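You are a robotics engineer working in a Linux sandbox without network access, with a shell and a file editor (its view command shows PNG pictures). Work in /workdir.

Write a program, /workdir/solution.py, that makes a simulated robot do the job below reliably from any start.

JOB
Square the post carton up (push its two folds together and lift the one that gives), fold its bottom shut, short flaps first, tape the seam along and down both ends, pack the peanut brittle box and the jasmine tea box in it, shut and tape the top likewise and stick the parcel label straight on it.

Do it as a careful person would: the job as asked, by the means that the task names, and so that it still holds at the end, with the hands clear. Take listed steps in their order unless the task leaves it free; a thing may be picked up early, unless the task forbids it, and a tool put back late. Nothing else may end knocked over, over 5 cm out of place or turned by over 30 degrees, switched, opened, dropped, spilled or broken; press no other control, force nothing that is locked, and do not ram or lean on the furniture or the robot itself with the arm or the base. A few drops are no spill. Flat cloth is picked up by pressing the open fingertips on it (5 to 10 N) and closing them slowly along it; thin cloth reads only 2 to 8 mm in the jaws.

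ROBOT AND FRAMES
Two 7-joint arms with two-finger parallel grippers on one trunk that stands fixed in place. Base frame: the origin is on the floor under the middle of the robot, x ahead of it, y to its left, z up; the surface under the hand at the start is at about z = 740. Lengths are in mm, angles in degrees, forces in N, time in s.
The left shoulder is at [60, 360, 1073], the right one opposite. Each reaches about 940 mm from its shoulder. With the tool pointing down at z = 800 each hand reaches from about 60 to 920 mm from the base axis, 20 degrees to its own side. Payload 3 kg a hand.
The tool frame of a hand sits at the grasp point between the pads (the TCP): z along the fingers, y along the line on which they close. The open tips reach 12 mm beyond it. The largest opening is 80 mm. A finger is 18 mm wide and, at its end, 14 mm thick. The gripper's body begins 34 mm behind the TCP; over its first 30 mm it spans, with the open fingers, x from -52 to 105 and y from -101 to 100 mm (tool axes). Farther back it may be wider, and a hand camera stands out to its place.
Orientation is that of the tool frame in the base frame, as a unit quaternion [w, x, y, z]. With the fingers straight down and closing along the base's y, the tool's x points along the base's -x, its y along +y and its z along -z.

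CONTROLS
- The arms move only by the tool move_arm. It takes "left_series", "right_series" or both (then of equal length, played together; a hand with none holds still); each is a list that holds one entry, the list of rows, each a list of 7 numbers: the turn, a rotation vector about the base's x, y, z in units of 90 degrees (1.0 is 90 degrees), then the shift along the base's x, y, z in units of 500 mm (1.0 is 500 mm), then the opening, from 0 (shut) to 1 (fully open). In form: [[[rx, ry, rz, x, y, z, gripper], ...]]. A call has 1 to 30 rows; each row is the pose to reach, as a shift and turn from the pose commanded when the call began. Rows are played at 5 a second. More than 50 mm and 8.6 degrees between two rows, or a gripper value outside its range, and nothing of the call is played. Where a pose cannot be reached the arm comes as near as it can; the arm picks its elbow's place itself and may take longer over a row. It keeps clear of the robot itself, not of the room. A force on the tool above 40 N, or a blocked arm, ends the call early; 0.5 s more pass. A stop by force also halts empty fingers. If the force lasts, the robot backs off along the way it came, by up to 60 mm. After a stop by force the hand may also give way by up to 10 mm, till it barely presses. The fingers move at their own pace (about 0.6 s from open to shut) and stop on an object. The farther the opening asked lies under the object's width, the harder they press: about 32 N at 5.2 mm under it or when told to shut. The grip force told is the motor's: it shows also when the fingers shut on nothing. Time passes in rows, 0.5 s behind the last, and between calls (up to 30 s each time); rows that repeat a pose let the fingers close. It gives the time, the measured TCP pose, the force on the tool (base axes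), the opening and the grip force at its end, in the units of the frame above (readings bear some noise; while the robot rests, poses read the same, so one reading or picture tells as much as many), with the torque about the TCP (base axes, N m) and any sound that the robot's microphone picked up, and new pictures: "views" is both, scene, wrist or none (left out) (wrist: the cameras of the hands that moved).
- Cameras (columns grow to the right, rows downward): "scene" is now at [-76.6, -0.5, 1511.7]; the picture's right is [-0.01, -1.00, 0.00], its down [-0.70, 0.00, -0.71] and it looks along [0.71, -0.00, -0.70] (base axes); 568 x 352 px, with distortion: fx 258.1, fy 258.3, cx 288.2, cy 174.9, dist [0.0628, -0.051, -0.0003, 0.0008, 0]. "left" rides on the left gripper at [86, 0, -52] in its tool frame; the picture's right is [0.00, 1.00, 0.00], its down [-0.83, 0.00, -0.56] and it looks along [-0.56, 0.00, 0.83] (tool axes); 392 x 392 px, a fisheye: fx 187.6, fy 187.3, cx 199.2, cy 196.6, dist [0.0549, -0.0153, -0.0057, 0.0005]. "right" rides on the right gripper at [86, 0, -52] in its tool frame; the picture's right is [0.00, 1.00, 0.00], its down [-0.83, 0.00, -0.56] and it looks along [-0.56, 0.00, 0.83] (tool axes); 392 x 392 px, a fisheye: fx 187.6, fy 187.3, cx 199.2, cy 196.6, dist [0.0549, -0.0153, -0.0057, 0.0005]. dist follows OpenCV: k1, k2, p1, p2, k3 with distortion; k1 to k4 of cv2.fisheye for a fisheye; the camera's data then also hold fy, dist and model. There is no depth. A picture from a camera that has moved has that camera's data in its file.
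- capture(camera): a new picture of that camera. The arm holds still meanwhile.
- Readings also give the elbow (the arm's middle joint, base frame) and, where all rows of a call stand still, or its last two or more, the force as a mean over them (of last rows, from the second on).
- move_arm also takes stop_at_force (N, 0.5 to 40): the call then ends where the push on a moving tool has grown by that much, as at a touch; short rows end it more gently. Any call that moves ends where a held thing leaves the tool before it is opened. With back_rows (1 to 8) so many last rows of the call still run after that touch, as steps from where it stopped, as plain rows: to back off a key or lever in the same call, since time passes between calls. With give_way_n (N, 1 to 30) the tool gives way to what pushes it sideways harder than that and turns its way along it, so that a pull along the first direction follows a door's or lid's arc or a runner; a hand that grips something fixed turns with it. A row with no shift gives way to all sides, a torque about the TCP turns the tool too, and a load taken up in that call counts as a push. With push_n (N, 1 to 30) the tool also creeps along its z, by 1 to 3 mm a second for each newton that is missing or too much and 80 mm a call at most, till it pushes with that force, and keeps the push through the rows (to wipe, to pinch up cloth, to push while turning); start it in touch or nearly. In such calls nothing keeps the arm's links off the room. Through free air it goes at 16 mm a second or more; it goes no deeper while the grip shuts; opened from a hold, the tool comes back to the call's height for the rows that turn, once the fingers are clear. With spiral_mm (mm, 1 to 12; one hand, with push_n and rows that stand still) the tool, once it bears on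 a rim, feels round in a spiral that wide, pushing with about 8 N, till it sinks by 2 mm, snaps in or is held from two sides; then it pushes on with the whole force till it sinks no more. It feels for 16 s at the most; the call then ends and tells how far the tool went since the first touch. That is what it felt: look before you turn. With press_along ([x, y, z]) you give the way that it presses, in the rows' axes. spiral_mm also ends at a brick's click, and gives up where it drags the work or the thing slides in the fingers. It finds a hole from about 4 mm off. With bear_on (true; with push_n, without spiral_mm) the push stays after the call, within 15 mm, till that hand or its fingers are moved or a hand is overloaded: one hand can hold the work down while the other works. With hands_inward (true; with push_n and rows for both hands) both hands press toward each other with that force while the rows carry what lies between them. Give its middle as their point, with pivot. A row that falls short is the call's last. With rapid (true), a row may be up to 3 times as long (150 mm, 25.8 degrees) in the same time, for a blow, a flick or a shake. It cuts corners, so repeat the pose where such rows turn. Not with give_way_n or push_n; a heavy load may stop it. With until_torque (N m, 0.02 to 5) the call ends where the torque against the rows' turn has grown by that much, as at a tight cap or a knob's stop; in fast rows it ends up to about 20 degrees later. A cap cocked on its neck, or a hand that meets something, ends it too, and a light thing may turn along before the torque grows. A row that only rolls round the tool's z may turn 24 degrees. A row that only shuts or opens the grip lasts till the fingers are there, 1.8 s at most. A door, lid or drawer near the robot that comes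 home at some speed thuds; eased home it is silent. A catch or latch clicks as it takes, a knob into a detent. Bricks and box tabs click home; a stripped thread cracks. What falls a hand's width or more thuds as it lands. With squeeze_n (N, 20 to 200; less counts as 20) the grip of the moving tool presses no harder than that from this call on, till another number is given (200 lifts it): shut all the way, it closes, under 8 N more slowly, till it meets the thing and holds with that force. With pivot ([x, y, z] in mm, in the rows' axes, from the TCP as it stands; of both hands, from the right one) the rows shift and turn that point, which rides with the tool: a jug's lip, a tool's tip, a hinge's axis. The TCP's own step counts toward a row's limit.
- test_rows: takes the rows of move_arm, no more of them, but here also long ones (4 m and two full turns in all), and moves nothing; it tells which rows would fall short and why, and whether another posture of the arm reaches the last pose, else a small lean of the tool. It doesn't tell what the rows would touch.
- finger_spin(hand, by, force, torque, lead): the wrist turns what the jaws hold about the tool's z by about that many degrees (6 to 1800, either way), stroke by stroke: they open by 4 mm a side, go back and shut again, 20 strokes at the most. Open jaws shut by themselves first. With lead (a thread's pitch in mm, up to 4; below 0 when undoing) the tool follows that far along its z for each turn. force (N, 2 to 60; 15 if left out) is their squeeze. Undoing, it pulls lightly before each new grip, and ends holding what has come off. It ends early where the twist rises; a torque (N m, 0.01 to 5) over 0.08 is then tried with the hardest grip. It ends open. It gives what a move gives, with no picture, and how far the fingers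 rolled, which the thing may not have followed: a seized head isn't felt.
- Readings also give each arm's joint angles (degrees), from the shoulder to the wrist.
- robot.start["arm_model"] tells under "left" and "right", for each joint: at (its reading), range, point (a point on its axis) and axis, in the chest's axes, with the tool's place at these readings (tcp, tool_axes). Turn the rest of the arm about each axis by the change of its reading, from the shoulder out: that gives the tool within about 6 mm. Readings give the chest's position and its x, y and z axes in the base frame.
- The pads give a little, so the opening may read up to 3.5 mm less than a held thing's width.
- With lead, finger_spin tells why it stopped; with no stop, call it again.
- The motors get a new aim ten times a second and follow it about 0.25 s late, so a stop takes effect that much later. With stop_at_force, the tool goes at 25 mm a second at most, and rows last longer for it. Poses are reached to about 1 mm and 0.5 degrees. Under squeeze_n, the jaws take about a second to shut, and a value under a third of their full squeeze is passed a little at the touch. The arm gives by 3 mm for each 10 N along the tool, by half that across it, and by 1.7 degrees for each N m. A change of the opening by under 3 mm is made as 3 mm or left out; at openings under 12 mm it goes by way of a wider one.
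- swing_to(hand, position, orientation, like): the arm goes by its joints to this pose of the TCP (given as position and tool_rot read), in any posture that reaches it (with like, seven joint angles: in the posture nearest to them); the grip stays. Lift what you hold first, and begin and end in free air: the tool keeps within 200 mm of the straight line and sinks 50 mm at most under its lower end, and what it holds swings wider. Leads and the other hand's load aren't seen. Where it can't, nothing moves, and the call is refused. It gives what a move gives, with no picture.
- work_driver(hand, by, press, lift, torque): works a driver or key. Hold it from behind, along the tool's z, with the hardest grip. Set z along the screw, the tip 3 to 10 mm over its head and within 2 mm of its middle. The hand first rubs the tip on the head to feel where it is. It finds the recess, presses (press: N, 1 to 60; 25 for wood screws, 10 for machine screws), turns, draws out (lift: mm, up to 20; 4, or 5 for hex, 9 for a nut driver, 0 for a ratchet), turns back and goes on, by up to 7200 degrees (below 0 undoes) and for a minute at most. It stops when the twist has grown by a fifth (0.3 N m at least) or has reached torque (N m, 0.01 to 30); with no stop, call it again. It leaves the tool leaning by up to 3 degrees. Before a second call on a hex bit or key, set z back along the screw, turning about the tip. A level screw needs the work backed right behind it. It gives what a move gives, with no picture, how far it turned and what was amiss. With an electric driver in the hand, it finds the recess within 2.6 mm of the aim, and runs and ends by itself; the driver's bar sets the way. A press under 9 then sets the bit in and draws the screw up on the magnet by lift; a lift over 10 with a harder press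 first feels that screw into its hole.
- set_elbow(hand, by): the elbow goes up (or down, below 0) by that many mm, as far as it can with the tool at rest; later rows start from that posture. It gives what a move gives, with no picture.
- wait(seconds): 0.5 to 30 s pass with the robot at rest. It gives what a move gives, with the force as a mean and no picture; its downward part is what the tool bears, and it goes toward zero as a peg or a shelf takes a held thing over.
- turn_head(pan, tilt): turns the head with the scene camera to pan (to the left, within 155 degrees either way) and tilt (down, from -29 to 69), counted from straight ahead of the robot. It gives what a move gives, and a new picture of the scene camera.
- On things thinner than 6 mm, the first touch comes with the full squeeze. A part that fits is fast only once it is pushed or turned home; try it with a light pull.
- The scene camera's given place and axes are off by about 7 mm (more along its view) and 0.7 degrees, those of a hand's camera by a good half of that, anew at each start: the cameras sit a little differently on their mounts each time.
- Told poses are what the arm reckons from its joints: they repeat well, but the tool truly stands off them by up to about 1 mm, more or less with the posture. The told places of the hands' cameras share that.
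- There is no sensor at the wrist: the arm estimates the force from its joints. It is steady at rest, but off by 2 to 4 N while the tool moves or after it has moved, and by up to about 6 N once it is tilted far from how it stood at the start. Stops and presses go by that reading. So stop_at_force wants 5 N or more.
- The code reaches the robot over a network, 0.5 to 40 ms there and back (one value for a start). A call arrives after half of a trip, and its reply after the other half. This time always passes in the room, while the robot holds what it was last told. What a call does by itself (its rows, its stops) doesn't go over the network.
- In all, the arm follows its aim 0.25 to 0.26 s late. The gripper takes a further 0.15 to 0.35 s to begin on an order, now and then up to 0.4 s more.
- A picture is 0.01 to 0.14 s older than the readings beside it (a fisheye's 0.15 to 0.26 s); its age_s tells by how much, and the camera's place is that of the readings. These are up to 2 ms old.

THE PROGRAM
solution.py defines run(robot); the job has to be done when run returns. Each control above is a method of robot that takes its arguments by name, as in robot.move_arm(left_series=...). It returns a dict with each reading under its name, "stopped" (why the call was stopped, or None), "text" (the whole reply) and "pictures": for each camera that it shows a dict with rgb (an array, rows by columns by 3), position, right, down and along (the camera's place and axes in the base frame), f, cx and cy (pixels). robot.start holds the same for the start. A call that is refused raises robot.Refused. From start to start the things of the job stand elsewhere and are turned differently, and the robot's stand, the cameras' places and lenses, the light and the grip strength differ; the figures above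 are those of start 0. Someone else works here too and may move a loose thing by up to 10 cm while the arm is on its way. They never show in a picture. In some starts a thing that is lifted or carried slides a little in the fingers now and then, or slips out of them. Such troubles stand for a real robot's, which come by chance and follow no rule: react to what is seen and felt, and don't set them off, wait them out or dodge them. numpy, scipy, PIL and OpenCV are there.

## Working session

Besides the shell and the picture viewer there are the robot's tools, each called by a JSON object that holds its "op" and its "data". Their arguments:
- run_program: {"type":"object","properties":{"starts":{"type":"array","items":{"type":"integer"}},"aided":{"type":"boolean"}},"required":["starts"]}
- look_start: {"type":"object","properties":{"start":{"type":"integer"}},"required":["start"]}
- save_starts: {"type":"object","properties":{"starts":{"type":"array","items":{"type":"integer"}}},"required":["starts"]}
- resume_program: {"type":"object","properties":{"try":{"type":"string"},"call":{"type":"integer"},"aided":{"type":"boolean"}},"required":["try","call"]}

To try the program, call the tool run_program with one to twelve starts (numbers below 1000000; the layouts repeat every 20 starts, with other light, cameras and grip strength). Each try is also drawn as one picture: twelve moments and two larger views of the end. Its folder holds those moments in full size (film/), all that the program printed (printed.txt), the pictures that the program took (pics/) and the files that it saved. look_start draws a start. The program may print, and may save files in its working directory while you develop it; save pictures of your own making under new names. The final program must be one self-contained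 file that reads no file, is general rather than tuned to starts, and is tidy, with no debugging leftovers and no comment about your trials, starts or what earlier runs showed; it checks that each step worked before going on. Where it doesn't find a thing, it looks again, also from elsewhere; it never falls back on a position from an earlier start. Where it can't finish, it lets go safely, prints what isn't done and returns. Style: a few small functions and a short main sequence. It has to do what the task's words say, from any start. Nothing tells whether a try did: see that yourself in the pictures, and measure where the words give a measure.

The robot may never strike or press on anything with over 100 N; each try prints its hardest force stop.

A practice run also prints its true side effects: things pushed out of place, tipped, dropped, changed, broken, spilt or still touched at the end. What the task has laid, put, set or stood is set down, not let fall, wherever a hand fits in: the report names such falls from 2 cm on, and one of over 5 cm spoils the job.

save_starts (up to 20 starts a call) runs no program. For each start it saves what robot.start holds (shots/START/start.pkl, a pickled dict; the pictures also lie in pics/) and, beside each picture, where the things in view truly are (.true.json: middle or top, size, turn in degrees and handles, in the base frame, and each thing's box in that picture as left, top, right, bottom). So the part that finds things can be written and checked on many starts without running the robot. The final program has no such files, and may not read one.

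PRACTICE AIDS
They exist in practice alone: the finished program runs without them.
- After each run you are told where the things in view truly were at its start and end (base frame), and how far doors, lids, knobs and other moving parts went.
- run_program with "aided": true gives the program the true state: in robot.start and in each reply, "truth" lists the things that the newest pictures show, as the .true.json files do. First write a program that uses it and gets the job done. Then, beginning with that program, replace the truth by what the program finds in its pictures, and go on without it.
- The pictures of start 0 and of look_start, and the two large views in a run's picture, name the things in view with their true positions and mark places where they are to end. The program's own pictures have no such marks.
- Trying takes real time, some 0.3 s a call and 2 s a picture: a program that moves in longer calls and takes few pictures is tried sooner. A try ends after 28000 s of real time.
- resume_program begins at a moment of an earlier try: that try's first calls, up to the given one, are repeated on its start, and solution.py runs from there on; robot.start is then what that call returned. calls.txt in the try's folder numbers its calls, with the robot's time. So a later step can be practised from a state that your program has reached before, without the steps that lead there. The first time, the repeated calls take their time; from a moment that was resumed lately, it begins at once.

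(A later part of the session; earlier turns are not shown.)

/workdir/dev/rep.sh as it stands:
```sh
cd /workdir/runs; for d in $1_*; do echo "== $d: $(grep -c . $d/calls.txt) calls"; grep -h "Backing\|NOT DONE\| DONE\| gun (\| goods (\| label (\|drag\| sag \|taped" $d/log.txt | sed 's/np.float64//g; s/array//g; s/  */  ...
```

{"op": "run_program", "data": {"starts": [129,29,140,141,142,143,144,145,146,147,148,150], "aided": true}}

```text
start 129: the program ran to its end; ended at 1125 s after 570 calls; force stops 1, the hardest at 40 N; side effects: none; picture: runs/103_start129/film.png
truly, at the start (base frame, mm): post carton middle [569.0, -109.0, 742.0], turned -100.0 degrees; peanut brittle box middle [418.0, 150.0, 758.0], turned 177.0 degrees; post carton inside top [525.0, -101.0, 818.0], turned -100.0 degrees; jasmine tea box middle [502.0, 292.0, 760.0], turned -157.0 degrees; parcel label middle [584.0, 135.0, 815.0], turned -94.0 degrees; label feeder middle [609.0, 134.0, 777.0], turned -94.0 degrees; leaflet middle [824.0, -150.0, 873.0], turned -92.0 degrees; post carton front top flap middle [656.0, -125.0, 742.0], turned to 0.0 degrees (shut 90.0, open 0.0); post carton left top flap middle [659.0, -90.0, 748.0], turned to 0.0 degrees (shut 90.0, open 0.0); post carton left wall middle [575.0, -74.0, 748.0], turned to 2.0 degrees (shut 90.0, open 0.0); post carton back top flap middle [630.0, -272.0, 751.0], turned to 0.0 degrees (shut 90.0, open 0.0); post carton back wall middle [542.0, -256.0, 751.0], turned to 178.0 degrees (shut 90.0, open 0.0); post carton left bottom flap middle [492.0, -59.0, 748.0], turned to 0.0 degrees (shut 90.0, open 0.0); post carton front bottom flap middle [482.0, -93.0, 742.0], turned to 0.0 degrees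 (shut 90.0, open 0.0); post carton back bottom flap middle [455.0, -241.0, 751.0], turned to 0.0 degrees (shut 90.0, open 0.0); red tape gun middle [499.0, -435.0, 769.0], turned -6.0 degrees
truly, at the end (base frame, mm): post carton middle [558.0, -291.0, 792.0], turned -166.0 degrees; parcel label middle [532.0, -188.0, 845.0], turned -76.0 degrees; red tape gun middle [499.0, -434.0, 769.0], turned -6.0 degrees; post carton right top flap middle [468.0, -234.0, 839.0], turned to 89.8 degrees (shut 90.0, open 0.0); post carton front top flap middle [549.0, -254.0, 843.0], turned to 90.1 degrees (shut 90.0, open 0.0)
truly, parts that move: post carton front top flap turns from 90 (shut) to 0 (open) degrees: 0 at the start, -61.9 to 90.3 on the way, 90.1 at the end; post carton left top flap turns from 90 (shut) to 0 (open) degrees: 0 at the start, -0.2 to 123 on the way, 89.8 at the end; post carton left wall turns from 90 (shut) to 0 (open) degrees: 2 at the start, 2 to 133 on the way, 89.8 at the end; post carton back top flap turns from 90 (shut) to 0 (open) degrees: 0 at the start, -61.2 to 90.3 on the way, 90.1 at the end; post carton back wall turns from 90 (shut) to 0 (open) degrees: 178 at the start, 47 to 178 on the way, 90.2 at the end; post carton left bottom flap turns from 90 (shut) to 0 (open) degrees: 0 at the start, 0 to 121.8 on the way, 89.7 at the end; post carton front bottom flap turns from 90 (shut) to 0 (open) degrees: 0 at the start, -1.5 to 90.3 on the way, 90 at the end; post carton back bottom flap turns from 90 (shut) to 0 (open) degrees: 0 at the start, -2.1 to 90.3 on the way, 90 at the end
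#570 DONE 1125.0

start 29: the program ran to its end; ended at 866 s after 403 calls; force stops 0; side effects: none; picture: runs/103_start29/film.png
truly, at the start (base frame, mm): post carton middle [569.0, -109.0, 742.0], turned -100.0 degrees; peanut brittle box middle [418.0, 150.0, 758.0], turned 177.0 degrees; post carton inside top [525.0, -101.0, 818.0], turned -100.0 degrees; jasmine tea box middle [503.0, 292.0, 760.0], turned -157.0 degrees; parcel label middle [584.0, 135.0, 815.0], turned -94.0 degrees; post carton back top flap middle [630.0, -273.0, 751.0], turned to 0.0 degrees (shut 90.0, open 0.0); post carton back wall middle [542.0, -257.0, 751.0], turned to 178.0 degrees (shut 90.0, open 0.0); post carton back bottom flap middle [455.0, -241.0, 751.0], turned to 0.0 degrees (shut 90.0, open 0.0); post carton front top flap middle [656.0, -125.0, 742.0], turned to 0.0 degrees (shut 90.0, open 0.0); leaflet middle [824.0, -150.0, 873.0], turned -92.0 degrees; post carton left top flap middle [659.0, -90.0, 748.0], turned to 0.0 degrees (shut 90.0, open 0.0); post carton left wall middle [575.0, -75.0, 748.0], turned to 2.0 degrees (shut 90.0, open 0.0); red tape gun middle [499.0, -435.0, 769.0], turned -6.0 degrees; post carton front bottom flap middle [482.0, -93.0, 742.0], turned to 0.0 degrees (shut 90.0, open 0.0); post carton left bottom flap middle [492.0, -59.0, 748.0], turned to 0.0 degrees (shut 90.0, open 0.0); label feeder middle [610.0, 133.0, 777.0], turned -94.0 degrees
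truly, at the end (base frame, mm): post carton middle [592.0, -309.0, 866.0], turned 9.0 degrees; peanut brittle box middle [418.0, 150.0, 758.0], turned 177.0 degrees; post carton inside top [579.0, -233.0, 911.0], turned 9.0 degrees; jasmine tea box middle [503.0, 292.0, 760.0], turned -157.0 degrees; parcel label middle [584.0, 135.0, 815.0], turned -94.0 degrees; red tape gun middle [510.0, -606.0, 769.0], turned -6.0 degrees; post carton left bottom flap middle [507.0, -245.0, 913.0], turned to 90.0 degrees (shut 90.0, open 0.0); post carton front bottom flap middle [586.0, -271.0, 917.0], turned to 90.2 degrees (shut 90.0, open 0.0); post carton left wall middle [469.0, -251.0, 866.0], turned to 89.8 degrees (shut 90.0, open 0.0)
truly, parts that move: post carton back top flap turns from 90 (shut) to 0 (open) degrees: 0 at the start, -1.3 to 7.1 on the way, 1 at the end; post carton back wall turns from 90 (shut) to 0 (open) degrees: 178 at the start, 47.2 to 178 on the way, 90.2 at the end; post carton back bottom flap turns from 90 (shut) to 0 (open) degrees: 0 at the start, -2.1 to 90.3 on the way, 90.3 at the end; post carton front top flap turns from 90 (shut) to 0 (open) degrees: 0 at the start, -2.8 to 2.9 on the way, -0.2 at the end; post carton left top flap turns from 90 (shut) to 0 (open) degrees: 0 at the start, 0 to 0 on the way, 0 at the end; post carton left wall turns from 90 (shut) to 0 (open) degrees: 2 at the start, 2 to 132.8 on the way, 89.8 at the end; post carton front bottom flap turns from 90 (shut) to 0 (open) degrees: 0 at the start, -1.5 to 90.3 on the way, 90.2 at the end; post carton left bottom flap turns from 90 (shut) to 0 (open) degrees: 0 at the start, 0 to 120.8 on the way, 90 at the end
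#221 Backing off: the tape has not taken
#268 Backing off: stopped in row 8 (right hand): the held thing left the tool; the commanded pose is now the measured one
#337 Backing off: the tape has not taken
#401 Backing off: the tape has not taken
#403 NOT DONE shut and tape the bottom

start 140: the program ran to its end; ended at 1221 s after 608 calls; force stops 0; side effects: none; picture: runs/103_start140/film.png
truly, at the start (base frame, mm): post carton middle [706.0, -93.0, 742.0], turned -101.0 degrees; peanut brittle box middle [680.0, 133.0, 758.0], turned 58.0 degrees; post carton inside top [662.0, -85.0, 818.0], turned -101.0 degrees; jasmine tea box middle [794.0, 287.0, 760.0], turned 18.0 degrees; parcel label middle [789.0, 157.0, 815.0], turned -81.0 degrees; post carton back bottom flap middle [591.0, -224.0, 751.0], turned to 0.0 degrees (shut 90.0, open 0.0); post carton back wall middle [678.0, -240.0, 751.0], turned to 178.0 degrees (shut 90.0, open 0.0); post carton back top flap middle [766.0, -256.0, 751.0], turned to 0.0 degrees (shut 90.0, open 0.0); post carton front bottom flap middle [618.0, -76.0, 742.0], turned to 0.0 degrees (shut 90.0, open 0.0); post carton left bottom flap middle [629.0, -43.0, 748.0], turned to 0.0 degrees (shut 90.0, open 0.0); post carton left wall middle [712.0, -58.0, 748.0], turned to 2.0 degrees (shut 90.0, open 0.0); label feeder middle [815.0, 161.0, 777.0], turned -81.0 degrees; post carton front top flap middle [793.0, -109.0, 742.0], turned to 0.0 degrees (shut 90.0, open 0.0); post carton left top flap middle [796.0, -74.0, 748.0], turned to 0.0 degrees (shut 90.0, open 0.0); leaflet middle [951.0, -163.0, 873.0], turned -102.0 degrees; red tape gun middle [716.0, -524.0, 769.0], turned 5.0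 degrees
truly, at the end (base frame, mm): post carton middle [622.0, -315.0, 792.0], turned -173.0 degrees; parcel label middle [607.0, -210.0, 845.0], turned -82.0 degrees; post carton right top flap middle [539.0, -248.0, 839.0], turned to 89.8 degrees (shut 90.0, open 0.0)
truly, parts that move: post carton back bottom flap turns from 90 (shut) to 0 (open) degrees: 0 at the start, -2.1 to 90.3 on the way, 90 at the end; post carton back wall turns from 90 (shut) to 0 (open) degrees: 178 at the start, 47.1 to 178 on the way, 90.4 at the end; post carton back top flap turns from 90 (shut) to 0 (open) degrees: 0 at the start, -61.3 to 90.3 on the way, 90.1 at the end; post carton front bottom flap turns from 90 (shut) to 0 (open) degrees: 0 at the start, -1.5 to 90.3 on the way, 90 at the end; post carton left bottom flap turns from 90 (shut) to 0 (open) degrees: 0 at the start, 0 to 124.2 on the way, 89.7 at the end; post carton left wall turns from 90 (shut) to 0 (open) degrees: 2 at the start, 2 to 132.9 on the way, 89.6 at the end; post carton front top flap turns from 90 (shut) to 0 (open) degrees: 0 at the start, -61.4 to 90.3 on the way, 90.1 at the end; post carton left top flap turns from 90 (shut) to 0 (open) degrees: 0 at the start, -0.1 to 121.7 on the way, 89.8 at the end
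#311 Backing off: the peanut brittle box catches on something
#608 DONE 1220.5

start 141: the program ran to its end; ended at 1118 s after 560 calls; force stops 0; side effects: none; picture: runs/103_start141/film.png
truly, at the start (base frame, mm): post carton middle [507.0, -301.0, 742.0], turned -95.0 degrees; peanut brittle box middle [493.0, -20.0, 758.0], turned -157.0 degrees; post carton inside top [463.0, -297.0, 818.0], turned -95.0 degrees; jasmine tea box middle [443.0, 147.0, 760.0], turned -24.0 degrees; parcel label middle [639.0, 0.0, 815.0], turned -73.0 degrees; post carton back wall middle [495.0, -450.0, 751.0], turned to 178.0 degrees (shut 90.0, open 0.0); post carton back bottom flap middle [407.0, -443.0, 751.0], turned to 0.0 degrees (shut 90.0, open 0.0); post carton back top flap middle [584.0, -458.0, 751.0], turned to 0.0 degrees (shut 90.0, open 0.0); red tape gun middle [641.0, -651.0, 769.0], turned -6.0 degrees; post carton front bottom flap middle [419.0, -294.0, 742.0], turned to 0.0 degrees (shut 90.0, open 0.0); post carton front top flap middle [596.0, -308.0, 742.0], turned to 0.0 degrees (shut 90.0, open 0.0); post carton left wall middle [510.0, -266.0, 748.0], turned to 2.0 degrees (shut 90.0, open 0.0); label feeder middle [664.0, 8.0, 777.0], turned -73.0 degrees; post carton left bottom flap middle [426.0, -259.0, 748.0], turned to 0.0 degrees (shut 90.0, open 0.0); post carton left top flap middle [595.0, -273.0, 748.0], turned to 0.0 degrees (shut 90.0, open 0.0); leaflet middle [825.0, -314.0, 873.0], turned -109.0 degrees
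truly, at the end (base frame, mm): post carton middle [571.0, -298.0, 792.0], turned -168.0 degrees; parcel label middle [552.0, -194.0, 845.0], turned -78.0 degrees; post carton right top flap middle [483.0, -238.0, 839.0], turned to 89.8 degrees (shut 90.0, open 0.0); post carton front top flap middle [563.0, -260.0, 843.0], turned to 90.1 degrees (shut 90.0, open 0.0)
truly, parts that move: post carton back wall turns from 90 (shut) to 0 (open) degrees: 178 at the start, 47.1 to 178 on the way, 90.3 at the end; post carton back bottom flap turns from 90 (shut) to 0 (open) degrees: 0 at the start, -1.9 to 90.3 on the way, 90 at the end; post carton back top flap turns from 90 (shut) to 0 (open) degrees: 0 at the start, -62.4 to 90.3 on the way, 90.1 at the end; post carton front bottom flap turns from 90 (shut) to 0 (open) degrees: 0 at the start, -1.5 to 90.3 on the way, 90 at the end; post carton front top flap turns from 90 (shut) to 0 (open) degrees: 0 at the start, -63.9 to 90.3 on the way, 90.1 at the end; post carton left wall turns from 90 (shut) to 0 (open) degrees: 2 at the start, 2 to 132.9 on the way, 89.7 at the end; post carton left bottom flap turns from 90 (shut) to 0 (open) degrees: 0 at the start, 0 to 121.1 on the way, 89.7 at the end; post carton left top flap turns from 90 (shut) to 0 (open) degrees: 0 at the start, 0 to 122.5 on the way, 89.8 at the end
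#560 DONE 1117.8

start 142: the program ran to its end; ended at 1148 s after 576 calls; force stops 0; side effects: none; picture: runs/103_start142/film.png
truly, at the start (base frame, mm): post carton middle [592.0, -225.0, 742.0], turned -90.0 degrees; peanut brittle box middle [471.0, -29.0, 758.0], turned 86.0 degrees; post carton inside top [547.0, -225.0, 818.0], turned -90.0 degrees; jasmine tea box middle [509.0, 124.0, 760.0], turned -20.0 degrees; parcel label middle [667.0, 30.0, 815.0], turned -90.0 degrees; post carton back wall middle [592.0, -375.0, 751.0], turned to 178.0 degrees (shut 90.0, open 0.0); post carton back bottom flap middle [503.0, -375.0, 751.0], turned to 0.0 degrees (shut 90.0, open 0.0); post carton back top flap middle [681.0, -375.0, 751.0], turned to 0.0 degrees (shut 90.0, open 0.0); post carton front bottom flap middle [503.0, -225.0, 742.0], turned to 0.0 degrees (shut 90.0, open 0.0); post carton left wall middle [592.0, -190.0, 748.0], turned to 2.0 degrees (shut 90.0, open 0.0); post carton front top flap middle [681.0, -225.0, 742.0], turned to 0.0 degrees (shut 90.0, open 0.0); post carton left bottom flap middle [507.0, -190.0, 748.0], turned to 0.0 degrees (shut 90.0, open 0.0); red tape gun middle [601.0, -636.0, 769.0], turned 10.0 degrees; post carton left top flap middle [677.0, -190.0, 748.0], turned to 0.0 degrees (shut 90.0, open 0.0); label feeder middle [693.0, 30.0, 777.0], turned -90.0 degrees; leaflet middle [941.0, -300.0, 873.0], turned -90.0 degrees
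truly, at the end (base frame, mm): post carton middle [616.0, -311.0, 792.0], turned -173.0 degrees; parcel label middle [606.0, -206.0, 845.0], turned -84.0 degrees; red tape gun middle [602.0, -636.0, 769.0], turned 9.0 degrees
truly, parts that move: post carton back wall turns from 90 (shut) to 0 (open) degrees: 178 at the start, 47.1 to 178 on the way, 90.2 at the end; post carton back bottom flap turns from 90 (shut) to 0 (open) degrees: 0 at the start, -2.1 to 90.3 on the way, 90 at the end; post carton back top flap turns from 90 (shut) to 0 (open) degrees: 0 at the start, -61 to 90.3 on the way, 90.1 at the end; post carton front bottom flap turns from 90 (shut) to 0 (open) degrees: 0 at the start, -1.5 to 90.3 on the way, 90 at the end; post carton left wall turns from 90 (shut) to 0 (open) degrees: 2 at the start, 2 to 132.9 on the way, 89.8 at the end; post carton front top flap turns from 90 (shut) to 0 (open) degrees: 0 at the start, -62.5 to 90.3 on the way, 90.1 at the end; post carton left bottom flap turns from 90 (shut) to 0 (open) degrees: 0 at the start, 0 to 121.1 on the way, 89.7 at the end; post carton left top flap turns from 90 (shut) to 0 (open) degrees: 0 at the start, -0.1 to 122.2 on the way, 89.8 at the end
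#278 Backing off: the peanut brittle box catches on something
#576 DONE 1148.1

start 143: the program ran to its end; ended at 1121 s after 546 calls; force stops 0; side effects: none; picture: runs/103_start143/film.png
truly, at the start (base frame, mm): post carton middle [612.0, -150.0, 742.0], turned -78.0 degrees; peanut brittle box middle [528.0, 64.0, 758.0], turned -20.0 degrees; post carton inside top [568.0, -160.0, 818.0], turned -78.0 degrees; jasmine tea box middle [608.0, 281.0, 760.0], turned -131.0 degrees; parcel label middle [679.0, 101.0, 815.0], turned -113.0 degrees; post carton front bottom flap middle [525.0, -169.0, 742.0], turned to 0.0 degrees (shut 90.0, open 0.0); post carton back bottom flap middle [557.0, -316.0, 751.0], turned to 0.0 degrees (shut 90.0, open 0.0); post carton left bottom flap middle [521.0, -134.0, 748.0], turned to 0.0 degrees (shut 90.0, open 0.0); post carton back wall middle [644.0, -297.0, 751.0], turned to 178.0 degrees (shut 90.0, open 0.0); label feeder middle [703.0, 91.0, 777.0], turned -113.0 degrees; post carton left wall middle [604.0, -116.0, 748.0], turned to 2.0 degrees (shut 90.0, open 0.0); post carton left top flap middle [687.0, -98.0, 748.0], turned to 0.0 degrees (shut 90.0, open 0.0); post carton front top flap middle [699.0, -131.0, 742.0], turned to 0.0 degrees (shut 90.0, open 0.0); post carton back top flap middle [730.0, -278.0, 751.0], turned to 0.0 degrees (shut 90.0, open 0.0)
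truly, at the end (base frame, mm): post carton middle [612.0, -313.0, 792.0], turned -173.0 degrees; parcel label middle [600.0, -208.0, 845.0], turned -83.0 degrees; post carton right top flap middle [529.0, -245.0, 839.0], turned to 89.8 degrees (shut 90.0, open 0.0)
truly, parts that move: post carton front bottom flap turns from 90 (shut) to 0 (open) degrees: 0 at the start, -1.5 to 90.3 on the way, 90 at the end; post carton back bottom flap turns from 90 (shut) to 0 (open) degrees: 0 at the start, -2.1 to 90.3 on the way, 90 at the end; post carton left bottom flap turns from 90 (shut) to 0 (open) degrees: 0 at the start, 0 to 120.5 on the way, 89.7 at the end; post carton back wall turns from 90 (shut) to 0 (open) degrees: 178 at the start, 47.1 to 178 on the way, 90.2 at the end; post carton left wall turns from 90 (shut) to 0 (open) degrees: 2 at the start, 2 to 132.9 on the way, 89.8 at the end; post carton left top flap turns from 90 (shut) to 0 (open) degrees: 0 at the start, -0.3 to 124.9 on the way, 89.8 at the end; post carton front top flap turns from 90 (shut) to 0 (open) degrees: 0 at the start, -62.3 to 90.3 on the way, 90.1 at the end; post carton back top flap turns from 90 (shut) to 0 (open) degrees: 0 at the start, -59.7 to 90.3 on the way, 90.1 at the end
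#546 DONE 1121.1

start 144: the program ran to its end; ended at 1097 s after 539 calls; force stops 0; side effects: none; picture: runs/103_start144/film.png
truly, at the start (base frame, mm): post carton middle [548.0, -118.0, 742.0], turned -86.0 degrees; peanut brittle box middle [529.0, 107.0, 758.0], turned -19.0 degrees; post carton inside top [503.0, -120.0, 818.0], turned -86.0 degrees; jasmine tea box middle [497.0, 265.0, 760.0], turned 174.0 degrees; parcel label middle [656.0, 145.0, 815.0], turned -103.0 degrees; post carton back bottom flap middle [469.0, -273.0, 751.0], turned to 0.0 degrees (shut 90.0, open 0.0); post carton back wall middle [557.0, -267.0, 751.0], turned to 178.0 degrees (shut 90.0, open 0.0); post carton front bottom flap middle [459.0, -123.0, 742.0], turned to 0.0 degrees (shut 90.0, open 0.0); post carton left bottom flap middle [461.0, -88.0, 748.0], turned to 0.0 degrees (shut 90.0, open 0.0); post carton left wall middle [546.0, -83.0, 748.0], turned to 2.0 degrees (shut 90.0, open 0.0); post carton back top flap middle [646.0, -262.0, 751.0], turned to 0.0 degrees (shut 90.0, open 0.0); label feeder middle [682.0, 139.0, 777.0], turned -103.0 degrees; post carton front top flap middle [636.0, -112.0, 742.0], turned to 0.0 degrees (shut 90.0, open 0.0); post carton left top flap middle [630.0, -77.0, 748.0], turned to 0.0 degrees (shut 90.0, open 0.0); red tape gun middle [538.0, -517.0, 769.0], turned 21.0 degrees
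truly, at the end (base frame, mm): post carton middle [614.0, -315.0, 792.0], turned -173.0 degrees; parcel label middle [604.0, -208.0, 845.0], turned -83.0 degrees; red tape gun middle [538.0, -517.0, 769.0], turned 21.0 degrees; post carton right top flap middle [532.0, -247.0, 839.0], turned to 89.8 degrees (shut 90.0, open 0.0)
truly, parts that move: post carton back bottom flap turns from 90 (shut) to 0 (open) degrees: 0 at the start, -2.3 to 90.3 on the way, 90 at the end; post carton back wall turns from 90 (shut) to 0 (open) degrees: 178 at the start, 46.9 to 178 on the way, 90.2 at the end; post carton front bottom flap turns from 90 (shut) to 0 (open) degrees: 0 at the start, -1.5 to 90.3 on the way, 90 at the end; post carton left bottom flap turns from 90 (shut) to 0 (open) degrees: 0 at the start, 0 to 121.9 on the way, 89.7 at the end; post carton left wall turns from 90 (shut) to 0 (open) degrees: 2 at the start, 2 to 133.1 on the way, 89.8 at the end; post carton back top flap turns from 90 (shut) to 0 (open) degrees: 0 at the start, -62.2 to 90.3 on the way, 90.1 at the end; post carton front top flap turns from 90 (shut) to 0 (open) degrees: 0 at the start, -63 to 90.3 on the way, 90.1 at the end; post carton left top flap turns from 90 (shut) to 0 (open) degrees: 0 at the start, 0 to 122 on the way, 89.8 at the end
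#539 DONE 1097.4

start 145: the program ran to its end; ended at 554 s after 291 calls; force stops 0; side effects: none; picture: runs/103_start145/film.png
truly, at the start (base frame, mm): peanut brittle box middle [559.0, 74.0, 758.0], turned 162.0 degrees; post carton inside top [613.0, -98.0, 818.0], turned -98.0 degrees; jasmine tea box middle [543.0, 230.0, 760.0], turned -156.0 degrees; parcel label middle [752.0, 164.0, 815.0], turned -112.0 degrees; post carton back bottom flap middle [549.0, -241.0, 751.0], turned to 0.0 degrees (shut 90.0, open 0.0); post carton back wall middle [638.0, -253.0, 751.0], turned to 178.0 degrees (shut 90.0, open 0.0); post carton front bottom flap middle [569.0, -92.0, 742.0], turned to 0.0 degrees (shut 90.0, open 0.0); post carton back top flap middle [726.0, -264.0, 751.0], turned to 0.0 degrees (shut 90.0, open 0.0); post carton left bottom flap middle [578.0, -58.0, 748.0], turned to 0.0 degrees (shut 90.0, open 0.0); post carton left wall middle [662.0, -69.0, 748.0], turned to 2.0 degrees (shut 90.0, open 0.0); post carton front top flap middle [745.0, -116.0, 742.0], turned to 0.0 degrees (shut 90.0, open 0.0); post carton left top flap middle [746.0, -81.0, 748.0], turned to 0.0 degrees (shut 90.0, open 0.0); label feeder middle [776.0, 154.0, 777.0], turned -112.0 degrees
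truly, at the end (base frame, mm): post carton middle [596.0, -315.0, 866.0], turned 3.0 degrees; peanut brittle box middle [559.0, 74.0, 758.0], turned 162.0 degrees; post carton inside top [592.0, -239.0, 911.0], turned 3.0 degrees; jasmine tea box middle [543.0, 230.0, 760.0], turned -156.0 degrees; parcel label middle [752.0, 164.0, 815.0], turned -112.0 degrees; post carton front bottom flap middle [594.0, -285.0, 940.0], turned to 52.6 degrees (shut 90.0, open 0.0); post carton left bottom flap middle [518.0, -243.0, 915.0], turned to 87.2 degrees (shut 90.0, open 0.0); post carton left wall middle [480.0, -245.0, 866.0], turned to 89.9 degrees (shut 90.0, open 0.0)
truly, parts that move: post carton back bottom flap turns from 90 (shut) to 0 (open) degrees: 0 at the start, -2.1 to 90.3 on the way, 52.6 at the end; post carton back wall turns from 90 (shut) to 0 (open) degrees: 178 at the start, 46.7 to 178 on the way, 90.1 at the end; post carton front bottom flap turns from 90 (shut) to 0 (open) degrees: 0 at the start, -1.5 to 90.3 on the way, 52.6 at the end; post carton back top flap turns from 90 (shut) to 0 (open) degrees: 0 at the start, -0.5 to 2.6 on the way, 1 at the end; post carton left bottom flap turns from 90 (shut) to 0 (open) degrees: 0 at the start, 0 to 122.5 on the way, 87.2 at the end; post carton left wall turns from 90 (shut) to 0 (open) degrees: 2 at the start, 2 to 133.3 on the way, 89.9 at the end; post carton front top flap turns from 90 (shut) to 0 (open) degrees: 0 at the start, -0.1 to 2 on the way, 1.1 at the end; post carton left top flap turns from 90 (shut) to 0 (open) degrees: 0 at the start, 0 to 0 on the way, 0 at the end
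#172 Backing off: the gun has slid in the fingers
#208 Backing off: the gun has slid in the fingers
#244 Backing off: the gun has slid in the fingers
#280 Backing off: the gun has slid in the fingers
#291 NOT DONE shut and tape the bottom

start 146: the program ran to its end; ended at 1132 s after 559 calls; force stops 0; side effects: none; picture: runs/103_start146/film.png
truly, at the start (base frame, mm): post carton middle [653.0, -251.0, 742.0], turned -78.0 degrees; peanut brittle box middle [489.0, -53.0, 758.0], turned -86.0 degrees; post carton inside top [609.0, -260.0, 818.0], turned -78.0 degrees; jasmine tea box middle [535.0, 158.0, 760.0], turned -99.0 degrees; parcel label middle [639.0, 20.0, 815.0], turned -89.0 degrees; post carton left bottom flap middle [563.0, -234.0, 748.0], turned to 0.0 degrees (shut 90.0, open 0.0); post carton front bottom flap middle [566.0, -269.0, 742.0], turned to 0.0 degrees (shut 90.0, open 0.0); label feeder middle [665.0, 21.0, 777.0], turned -89.0 degrees; post carton left wall middle [646.0, -217.0, 748.0], turned to 2.0 degrees (shut 90.0, open 0.0); post carton back bottom flap middle [597.0, -416.0, 751.0], turned to 0.0 degrees (shut 90.0, open 0.0); post carton back wall middle [684.0, -398.0, 751.0], turned to 178.0 degrees (shut 90.0, open 0.0); post carton left top flap middle [729.0, -199.0, 748.0], turned to 0.0 degrees (shut 90.0, open 0.0); post carton front top flap middle [740.0, -233.0, 742.0], turned to 0.0 degrees (shut 90.0, open 0.0); post carton back top flap middle [771.0, -380.0, 751.0], turned to 0.0 degrees (shut 90.0, open 0.0)
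truly, at the end (base frame, mm): post carton middle [617.0, -316.0, 792.0], turned -173.0 degrees; parcel label middle [608.0, -211.0, 845.0], turned -82.0 degrees; post carton right top flap middle [534.0, -249.0, 839.0], turned to 89.8 degrees (shut 90.0, open 0.0)
truly, parts that move: post carton left bottom flap turns from 90 (shut) to 0 (open) degrees: 0 at the start, 0 to 119.9 on the way, 89.7 at the end; post carton front bottom flap turns from 90 (shut) to 0 (open) degrees: 0 at the start, -1.5 to 90.3 on the way, 90 at the end; post carton left wall turns from 90 (shut) to 0 (open) degrees: 2 at the start, 2 to 132.9 on the way, 89.8 at the end; post carton back bottom flap turns from 90 (shut) to 0 (open) degrees: 0 at the start, -2.1 to 90.3 on the way, 90 at the end; post carton back wall turns from 90 (shut) to 0 (open) degrees: 178 at the start, 47.1 to 178 on the way, 90.2 at the end; post carton left top flap turns from 90 (shut) to 0 (open) degrees: 0 at the start, -0.1 to 120.6 on the way, 89.8 at the end; post carton front top flap turns from 90 (shut) to 0 (open) degrees: 0 at the start, -62.1 to 90.3 on the way, 90 at the end; post carton back top flap turns from 90 (shut) to 0 (open) degrees: 0 at the start, -60.8 to 90.3 on the way, 90.1 at the end
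#559 DONE 1131.8

start 147: the program ran to its end; ended at 1131 s after 570 calls; force stops 0; side effects: none; picture: runs/103_start147/film.png
truly, at the start (base frame, mm): post carton middle [584.0, -109.0, 742.0], turned -74.0 degrees; peanut brittle box middle [597.0, 151.0, 758.0], turned -131.0 degrees; post carton inside top [541.0, -121.0, 818.0], turned -74.0 degrees; jasmine tea box middle [573.0, 309.0, 760.0], turned 90.0 degrees; parcel label middle [772.0, 175.0, 815.0], turned -118.0 degrees; label feeder middle [795.0, 163.0, 777.0], turned -118.0 degrees; post carton back wall middle [624.0, -254.0, 751.0], turned to 178.0 degrees (shut 90.0, open 0.0); post carton left wall middle [575.0, -75.0, 748.0], turned to 2.0 degrees (shut 90.0, open 0.0); post carton front bottom flap middle [499.0, -133.0, 742.0], turned to 0.0 degrees (shut 90.0, open 0.0); post carton left bottom flap middle [493.0, -98.0, 748.0], turned to 0.0 degrees (shut 90.0, open 0.0); post carton back bottom flap middle [539.0, -277.0, 751.0], turned to 0.0 degrees (shut 90.0, open 0.0); post carton front top flap middle [670.0, -85.0, 742.0], turned to 0.0 degrees (shut 90.0, open 0.0); post carton left top flap middle [657.0, -53.0, 748.0], turned to 0.0 degrees (shut 90.0, open 0.0); post carton back top flap middle [710.0, -230.0, 751.0], turned to 0.0 degrees (shut 90.0, open 0.0); red tape gun middle [705.0, -451.0, 769.0], turned 7.0 degrees
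truly, at the end (base frame, mm): post carton middle [619.0, -314.0, 792.0], turned -173.0 degrees; parcel label middle [612.0, -212.0, 845.0], turned -83.0 degrees; post carton right top flap middle [537.0, -246.0, 839.0], turned to 89.8 degrees (shut 90.0, open 0.0)
truly, parts that move: post carton back wall turns from 90 (shut) to 0 (open) degrees: 178 at the start, 46.7 to 178 on the way, 90.2 at the end; post carton left wall turns from 90 (shut) to 0 (open) degrees: 2 at the start, 2 to 133.3 on the way, 89.8 at the end; post carton front bottom flap turns from 90 (shut) to 0 (open) degrees: 0 at the start, -1.5 to 90.3 on the way, 90 at the end; post carton left bottom flap turns from 90 (shut) to 0 (open) degrees: 0 at the start, 0 to 121.3 on the way, 89.7 at the end; post carton back bottom flap turns from 90 (shut) to 0 (open) degrees: 0 at the start, -2.1 to 90.3 on the way, 90 at the end; post carton front top flap turns from 90 (shut) to 0 (open) degrees: 0 at the start, -63.1 to 90.3 on the way, 90.1 at the end; post carton left top flap turns from 90 (shut) to 0 (open) degrees: 0 at the start, -0.4 to 123.7 on the way, 89.8 at the end; post carton back top flap turns from 90 (shut) to 0 (open) degrees: 0 at the start, -60.6 to 90.3 on the way, 90.1 at the end
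#570 DONE 1130.9

start 148: the program ran to its end; ended at 482 s after 246 calls; force stops 0; side effects: none; picture: runs/103_start148/film.png
truly, at the start (base frame, mm): post carton middle [569.0, -179.0, 742.0], turned -102.0 degrees; peanut brittle box middle [481.0, 60.0, 758.0], turned -27.0 degrees; post carton inside top [526.0, -170.0, 818.0], turned -102.0 degrees; jasmine tea box middle [609.0, 204.0, 760.0], turned -36.0 degrees; parcel label middle [742.0, 23.0, 815.0], turned -89.0 degrees; post carton front bottom flap middle [483.0, -160.0, 742.0], turned to 0.0 degrees (shut 90.0, open 0.0); post carton left bottom flap middle [494.0, -127.0, 748.0], turned to 0.0 degrees (shut 90.0, open 0.0); post carton back bottom flap middle [451.0, -307.0, 751.0], turned to 0.0 degrees (shut 90.0, open 0.0); post carton left wall middle [577.0, -144.0, 748.0], turned to 2.0 degrees (shut 90.0, open 0.0); post carton back wall middle [538.0, -325.0, 751.0], turned to 178.0 degrees (shut 90.0, open 0.0); post carton front top flap middle [656.0, -197.0, 742.0], turned to 0.0 degrees (shut 90.0, open 0.0); post carton left top flap middle [660.0, -162.0, 748.0], turned to 0.0 degrees (shut 90.0, open 0.0); post carton back top flap middle [625.0, -344.0, 751.0], turned to 0.0 degrees (shut 90.0, open 0.0); label feeder middle [768.0, 23.0, 777.0], turned -89.0 degrees
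truly, at the end (base frame, mm): post carton middle [418.0, -215.0, 866.0], turned -37.0 degrees; peanut brittle box middle [481.0, 60.0, 758.0], turned -27.0 degrees; post carton inside top [464.0, -154.0, 911.0], turned -37.0 degrees; jasmine tea box middle [609.0, 204.0, 760.0], turned -36.0 degrees; parcel label middle [742.0, 23.0, 815.0], turned -89.0 degrees; post carton front bottom flap middle [403.0, -235.0, 946.0], turned to -40.4 degrees (shut 90.0, open 0.0); post carton right bottom flap middle [526.0, -200.0, 914.0], turned to 88.6 degrees (shut 90.0, open 0.0)
truly, parts that move: post carton front bottom flap turns from 90 (shut) to 0 (open) degrees: 0 at the start, -91.5 to 90.3 on the way, -40.4 at the end; post carton left bottom flap turns from 90 (shut) to 0 (open) degrees: 0 at the start, 0 to 121.5 on the way, 85.5 at the end; post carton back bottom flap turns from 90 (shut) to 0 (open) degrees: 0 at the start, -2.1 to 90.3 on the way, 51.4 at the end; post carton left wall turns from 90 (shut) to 0 (open) degrees: 2 at the start, 2 to 132.9 on the way, 87.9 at the end; post carton back wall turns from 90 (shut) to 0 (open) degrees: 178 at the start, 47.1 to 178 on the way, 92.1 at the end; post carton front top flap turns from 90 (shut) to 0 (open) degrees: 0 at the start, -5.6 to 3.4 on the way, -0.7 at the end; post carton left top flap turns from 90 (shut) to 0 (open) degrees: 0 at the start, 0 to 0 on the way, 0 at the end; post carton back top flap turns from 90 (shut) to 0 (open) degrees: 0 at the start, -14.4 to 2.5 on the way, 1.5 at the end
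#192 Backing off: stopped in row 9 (right hand): the held thing left the tool; the commanded pose is now the measured one
#222 Backing off: the right hand touched nothing
#232 Backing off: the right hand touched nothing
#242 Backing off: the right hand touched nothing
#246 NOT DONE shut and tape the bottom

start 150: the program ran to its end; ended at 1130 s after 562 calls; force stops 0; side effects: none; picture: runs/103_start150/film.png
truly, at the start (base frame, mm): post carton middle [528.0, -133.0, 742.0], turned -62.0 degrees; peanut brittle box middle [540.0, 50.0, 758.0], turned 6.0 degrees; post carton inside top [489.0, -154.0, 818.0], turned -62.0 degrees; jasmine tea box middle [542.0, 150.0, 760.0], turned 55.0 degrees; parcel label middle [688.0, 23.0, 815.0], turned -94.0 degrees; post carton back bottom flap middle [521.0, -307.0, 751.0], turned to 0.0 degrees (shut 90.0, open 0.0); label feeder middle [713.0, 21.0, 777.0], turned -94.0 degrees; post carton back wall middle [599.0, -264.0, 751.0], turned to 178.0 degrees (shut 90.0, open 0.0); post carton front bottom flap middle [450.0, -175.0, 742.0], turned to 0.0 degrees (shut 90.0, open 0.0); post carton back top flap middle [678.0, -222.0, 751.0], turned to 0.0 degrees (shut 90.0, open 0.0); post carton left bottom flap middle [437.0, -142.0, 748.0], turned to 0.0 degrees (shut 90.0, open 0.0); post carton left top flap middle [586.0, -61.0, 748.0], turned to 0.0 degrees (shut 90.0, open 0.0); red tape gun middle [613.0, -559.0, 769.0], turned 0.0 degrees; post carton left wall middle [511.0, -102.0, 748.0], turned to 2.0 degrees (shut 90.0, open 0.0); post carton front top flap middle [606.0, -90.0, 742.0], turned to 0.0 degrees (shut 90.0, open 0.0)
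truly, at the end (base frame, mm): post carton middle [615.0, -315.0, 792.0], turned -173.0 degrees; parcel label middle [601.0, -210.0, 845.0], turned -83.0 degrees; red tape gun middle [614.0, -560.0, 769.0], turned -1.0 degrees; post carton right top flap middle [532.0, -248.0, 839.0], turned to 89.8 degrees (shut 90.0, open 0.0)
truly, parts that move: post carton back bottom flap turns from 90 (shut) to 0 (open) degrees: 0 at the start, -2.2 to 90.3 on the way, 90 at the end; post carton back wall turns from 90 (shut) to 0 (open) degrees: 178 at the start, 47.4 to 178 on the way, 90.2 at the end; post carton front bottom flap turns from 90 (shut) to 0 (open) degrees: 0 at the start, -1.5 to 90.3 on the way, 90 at the end; post carton back top flap turns from 90 (shut) to 0 (open) degrees: 0 at the start, -60.1 to 90.3 on the way, 90.1 at the end; post carton left bottom flap turns from 90 (shut) to 0 (open) degrees: 0 at the start, 0 to 120.3 on the way, 89.7 at the end; post carton left top flap turns from 90 (shut) to 0 (open) degrees: 0 at the start, 0 to 121.2 on the way, 89.8 at the end; post carton left wall turns from 90 (shut) to 0 (open) degrees: 2 at the start, 2 to 132.6 on the way, 89.8 at the end; post carton front top flap turns from 90 (shut) to 0 (open) degrees: 0 at the start, -61.8 to 90.3 on the way, 90.1 at the end
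#43 Backing off: stopped in row 7 (left hand): the force on the tool changed by as much as was asked; the commanded pose now lies on the row's line, as far along as the tool got
#562 DONE 1130.5
```

```bash
cd /workdir; sh dev/rep.sh 103 | cut -c1-900
```

```text
== 103_start129: 570 calls
#183 gun (([-32.1, 17.3, 0.3]), 0) 21.8 31.5;#185 sag 43.1 0.8;#205 gun (([-32.4, 16.4, 0.6]), 90) 22.1 31.6;#220 taped -1 2.4;#220 taped -1 1.5;#223 taped 1 2.1;#223 taped 1 1.4;#289 goods (([-10. , 0.2, 14.3]), 0) 49.5 9.7;#293 goods (([-10.3, -0.3, 14.1]), 0) 49.5 9.2;#318 goods (([-7. , -0.7, 17.9]), 0) 47.5 9.8;#322 goods (([-6.2, -0.2, 18.2]), 0) 47.5 9.7;#437 gun (([-31.2, 17.4, -0.8]), 0) 21.8 30.5;#439 sag 41.7 0.5;#459 gun (([-32. , 16.7, -0.7]), 90) 22.1 31.6;#474 taped -1 2.3;#474 taped -1 1.5;#477 taped 1 2.0;#477 taped 1 1.5;#529 label ((-1.0), (30.2), (0.3));#568 label ((-1.2), (29.8), (0.1));#570 DONE 1125.0;
== 103_start140: 608 calls
#39 drag pea [-59.7 13.1 0. ] 0.0 [ -8.3 -14.3 773. ] [ 0. -1.] 13.1;#45 goods (([13.5, 0.1, 18.8]), 0) 50.2 6.1;#56 drag jas [-40.6 25.8 0. ] -45.0 [ 31.9 10.6 785. ] [ 0.1 -1. ] 6.6;#62 goods (([-41. , -3.4, 15.6]), 0) 48.3 6.9;#200 gun (([-32.6, 17.5, 0.4]), 0) 22.0 30.4;#202 sag 37.9 0.5;#222 gun (([-32.8, 16.9, 0.3]), 90) 22.0 29.6;#237 taped -1 2.2;#237 taped -1 1.7;#240 taped 1 2.3;#240 taped 1 1.7;#305 goods (([-7.2, -0. , 16.3]), 0) 49.8 6.9;#309 goods (([-7.6, -0.3, 16.3]), 1) 49.8 6.6;#311 Backing off: the peanut brittle box catches on something;#337 goods (([-8.1, 0.6, 16. ]), 0) 49.8 6.5;#341 goods (([-7.9, 0. , 16.4]), 1) 49.8 6.0;#368 goods (([-10.2, -0. , 17.1]), 0) 47.9 6.3;#372 goods (([-10. , 0.1, 17. ]), 0) 47.9 5.7;#487 gun (([-32.2, 16.8, 0.1]), 0) 22.0 30.2;#489 sag 38.7 0.7;#509 gun (([-33.4, 16.6, 0.3]), 90) 22.0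 30.3;#524 taped -1 2.2;#524 taped -1 1.5;#527 tape
== 103_start141: 560 calls
#39 drag pea [-66.3 61.7 0. ] -45.0 [ 0. 0. 773.] [ 0. -1.] 20;#45 goods (([-2. , 0.7, 14.5]), 0) 49.3 9.7;#183 gun (([-32.7, 17.2, -0.6]), 0) 22.0 38.9;#185 sag 43.7 0.4;#205 gun (([-33.2, 17.5, -1.1]), 90) 22.0 38.6;#220 taped -1 2.4;#220 taped -1 1.7;#223 taped 1 2.2;#223 taped 1 1.4;#289 goods (([-9.6, -0.9, 15.1]), 0) 49.7 9.4;#293 goods (([-11.2, -0.5, 14.3]), 0) 49.7 8.6;#320 goods (([-9.5, -0.5, 17.1]), 0) 47.5 10.0;#324 goods (([-10.2, -0.9, 17.6]), 0) 47.5 9.3;#439 gun (([-31.9, 16.6, -0. ]), 0) 22.0 39.2;#441 sag 44.8 0.1;#461 gun (([-32.2, 16.8, 0.8]), 90) 22.0 39.0;#476 taped -1 2.4;#476 taped -1 1.5;#479 taped 1 2.4;#479 taped 1 1.4;#519 label ((3.0), (29.6), (0.4));#558 label ((3.3), (29.3), (0.3));#560 DONE 1117.8;
== 103_start142: 576 calls
#168 gun (([-32. , 17.4, 1.3]), 0) 21.8 28.3;#170 sag 37.2 0.2;#189 gun (([-32.3, 16.8, 0.7]), 90) 22.1 28.7;#204 taped -1 2.3;#204 taped -1 1.5;#207 taped 1 2.3;#207 taped 1 1.5;#273 goods (([-8.5, 0.1, 16.2]), 0) 49.8 7.9;#277 goods (([-9.1, 0.3, 16.5]), 0) 49.6 7.7;#278 Backing off: the peanut brittle box catches on something;#307 goods (([-8.5, 0.6, 15.8]), 0) 49.0 13.4;#311 goods (([-9.7, 0.1, 14.8]), 0) 49.0 13.1;#336 goods (([-9.6, -0. , 17.3]), 0) 47.6 7.0;#340 goods (([-9.9, -0.3, 17.5]), 0) 47.6 7.2;#455 gun (([-31.5, 16.8, 0.1]), 0) 21.8 28.0;#457 sag 37.4 0.3;#477 gun (([-32.6, 17.4, 0.2]), 90) 22.1 28.1;#492 taped -1 2.3;#492 taped -1 1.4;#495 taped 1 2.3;#495 taped 1 1.5;#535 label ((3.0), (28.3), (-0.5));#574 label ((3.0), (28.6), (-0.6));#576 DONE 1148.1;
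== 103_start143: 544 calls
#168 gun (([-30.5, 17.7, -0.5]), 1) 22.0 27.2;#170 sag 39.8 0.7;#190 gun (([-31.6, 16.9, 0. ]), 90) 22.0 27.1;#205 taped -1 2.2;#205 taped -1 1.5;#208 taped 1 2.2;#208 taped 1 1.5;#274 goods (([-11.2, 0.3, 14.2]), 0) 49.9 6.2;#278 goods (([-10.9, -0. , 14.7]), 0) 49.9 6.7;#303 goods (([-10.5, 0.7, 16.6]), 0) 47.8 6.3;#307 goods (([-10.5, -0.1, 16.1]), 0) 47.8 6.6;#422 gun (([-31.1, 17.5, 1.1]), 0) 22.0 27.3;#424 sag 40.9 0.6;#444 gun (([-32. , 16.9, 0.7]), 90) 22.0 26.9;#459 taped -1 2.2;#459 taped -1 1.5;#462 taped 1 2.2;#462 taped 1 1.5;#505 label ((0.6), (29.2), (0.7));#544 label ((0.6), (29.4), (0.8));#546 DONE 1121.1;
== 103_start144: 539 calls
#167 gun (([-31.1, 16.8, 0.7]), 0) 21.8 26.8;#169 sag 44.8 0.3;#188 gun (([-33.2, 15.8, 0.3]), 90) 22.2 27.2;#203 taped -1 2.4;#203 taped -1 1.6;#206 taped 1 2.2;#206 taped 1 1.5;#271 goods (([-6.7, -0.4, 15.4]), 0) 49.9 7.0;#275 goods (([-7. , 0.1, 15.7]), 0) 49.9 7.2;#300 goods (([-9.2, -0.6, 17.5]), 0) 48.0 7.6;#304 goods (([-10. , -0.7, 17.6]), 0) 48.0 7.3;#419 gun (([-32.5, 16.7, 1.2]), 0) 21.8 26.7;#421 sag 44.8 0.3;#440 gun (([-33.5, 16.5, 0.3]), 90) 22.2 27.0;#455 taped -1 2.4;#455 taped -1 1.7;#458 taped 1 2.2;#458 taped 1 1.5;#498 label ((1.9), (30.0), (0.2));#537 label ((2.2), (30.5), (0.2));#539 DONE 1097.4;
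== 103_start145: 291 calls
#170 gun (([-31.6, 17.8, 10.1]), 18) 22.0 19.8;#172 sag 41.1 15.6;#172 Backing off: the gun has slid in the fingers;#206 gun (([-32.3, 18. , 10.7]), 18) 22.0 20.1;#208 sag 41.3 15.7;#208 Backing off: the gun has slid in the fingers;#242 gun (([-28.2, 17.6, 11.4]), 19) 22.0 19.9;#244 sag 42.7 16.6;#244 Backing off: the gun has slid in the fingers;#278 gun (([-30.7, 17.7, 7.7]), 14) 22.0 19.6;#280 sag 42.3 16.4;#280 Backing off: the gun has slid in the fingers;#291 NOT DONE shut and tape the bottom;
== 103_start146: 559 calls
#39 drag pea [159.5 229. 0. ] 0.0 [ 0. 0. 773.] [ 0. -1.] 14.5;#45 goods (([-2.5, 0.2, 15.6]), 0) 49.8 8.1;#185 gun (([-30.3, 17.5, 0.8]), 0) 22.0 27.9;#187 sag 44.0 0.1;#207 gun (([-31.1, 16.9, 0.1]), 90) 22.0 27.7;#222 taped -1 2.2;#222 taped -1 2.0;#225 taped 1 2.3;#225 taped 1 1.6;#290 goods (([-8.2, 0. , 15.5]), 0) 49.8 7.8;#294 goods (([-7.7, 0.2, 15.7]), 0) 49.8 7.6;#319 goods (([-8.2, -0. , 16.9]), 0) 47.9 6.7;#323 goods (([-7.7, 0.2, 16.4]), 0) 47.9 6.2;#438 gun (([-31.3, 17.2, 0.6]), 0) 22.0 28.1;#440 sag 47.0 2.1;#460 gun (([-32.2, 17.3, 0.1]), 89) 22.0 27.7;#475 taped -1 2.2;#475 taped -1 1.6;#478 taped 1 2.4;#478 taped 1 1.7;#518 label ((3.7), (29.5), (0.7));#557 label ((3.7), (29.5), (0.9));#559 DONE 1131.8;
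== 103_start147: 568 calls
#182 gun (([-29.9, 18.4, -0.5]), 0) 21.9 39.1;#184 sag 49.7 -0.1;#203 gun (([-30.1, 16.8, -0.5]), 90) 21.9 39.4;#218 taped -1 2.2;#218 taped -1 2.3;#221 taped 1 2.4;#221 taped 1 1.5;#286 goods (([-10.6, 0.3, 14. ]), 0) 49.7 11.1;#290 goods (([-11.2, -1.1, 14.4]), 1) 49.7 10.9;#315 goods (([-8.4, -0.2, 17. ]), 0) 47.4 9.7;#319 goods (([-8. , -0.1, 17.3]), 0) 47.4 9.2;#434 gun (([-30.7, 17.6, 0.1]), 0) 21.9 39.6;#436 sag 49.7 0.3;#455 gun (([-30.7, 17. , 0. ]), 90) 21.9 38.7;#470 taped -1 2.2;#470 taped -1 1.7;#473 taped 1 2.4;#473 taped 1 1.6;#529 label ((3.8), (26.8), (0.4));#568 label ((5.3), (26.0), (0.0));#570 DONE 1130.9;
== 103_start148: 246 calls
#172 gun (([-31.9, 17.2, -0.7]), 0) 21.8 32.8;#174 sag 37.4 0.4;#192 Backing off: stopped in row 9 (right hand): the held thing left the tool; the commanded pose is now the measured one;#222 Backing off: the right hand touched nothing;#232 Backing off: the right hand touched nothing;#242 Backing off: the right hand touched nothing;#246 NOT DONE shut and tape the bottom;
== 103_start150: 562 calls
#39 drag pea [140.2 155.5 0. ] 0.0 [-32.8 -3.8 773. ] [ 0. -1.] 16.9;#43 Backing off: stopped in row 7 (left hand): the force on the tool changed by as much as was asked; the commanded pose now lies on the row's line, a;#187 gun (([-33.1, 18. , 0.7]), 0) 21.8 28.8;#189 sag 36.9 0.3;#209 gun (([-32.4, 17.4, 1.3]), 90) 22.1 28.9;#224 taped -1 2.3;#224 taped -1 1.6;#227 taped 1 2.4;#227 taped 1 1.6;#293 goods (([-9. , 0.4, 15.2]), 0) 49.9 6.6;#297 goods (([-8.9, -0.4, 15.6]), 0) 49.9 6.5;#322 goods (([-9.6, 0.6, 17.2]), 0) 48.0 6.8;#326 goods (([-9.8, -0.4, 17.3]), 0) 48.0 6.3;#441 gun (([-32.5, 17.7, -0.8]), 0) 21.8 28.6;#443 sag 35.4 0.4;#463 gun (([-32.3, 17.6, 0.3]), 90) 22.1 28.8;#478 taped -1 2.3;#478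 taped -1 1.7;#481 taped 1 2.3;#481 taped 1 1.7;#521 label ((-0.9), (28.9), (0.0));#560 label ((-0.8), (28.6), (0.1));#562 DONE 1130.5;
== 103_start29: 403 calls
#181 gun (([-34. , 17.2, -0.4]), 1) 21.8 20.8;#183 sag 40.7 2.1;#203 gun (([-33.7, 18.2, 1.4]), 90) 21.8 21.0;#218 taped -1 2.4;#218 taped -1 1.5;#221 taped 1 1.9;#221 taped 1 0.9;#221 Backing off: the tape has not taken;#245 gun (([-32.5, 17.2, 0.4]), 0) 21.8 21.1;#247 sag 42.3 1.8;#266 gun (([-33.5, 17. , 1.5]), 90) 22.2 20.5;#268 Backing off: stopped in row 8 (right hand): the held thing left the tool; the commanded pose is now the measured one;#298 gun (([-32.3, 16.9, -0.6]), 0) 21.8 21.2;#300 sag 40.9 1.6;#319 gun (([-32.6, 17.1, 1.4]), 90) 21.8 20.9;#334 taped -1 2.5;#334 taped -1 1.4;#337 taped 1 1.9;#337 taped 1 1.0;#337 Backing off: the tape has not taken;#361 gun (([-33.1, 17.5, 0.6]), 1) 21.8 20.7;#363 sag 42.1 2.5;#383 gun (([-28.1, 33.3, 8.7]), 106) 33.9 21.0;#398 taped -1 2.5;#398 taped -1 1.4;#401 taped 1 1.8;#401 taped 1 1.0;#401 Backing off: the tape has not taken;#403 N
```

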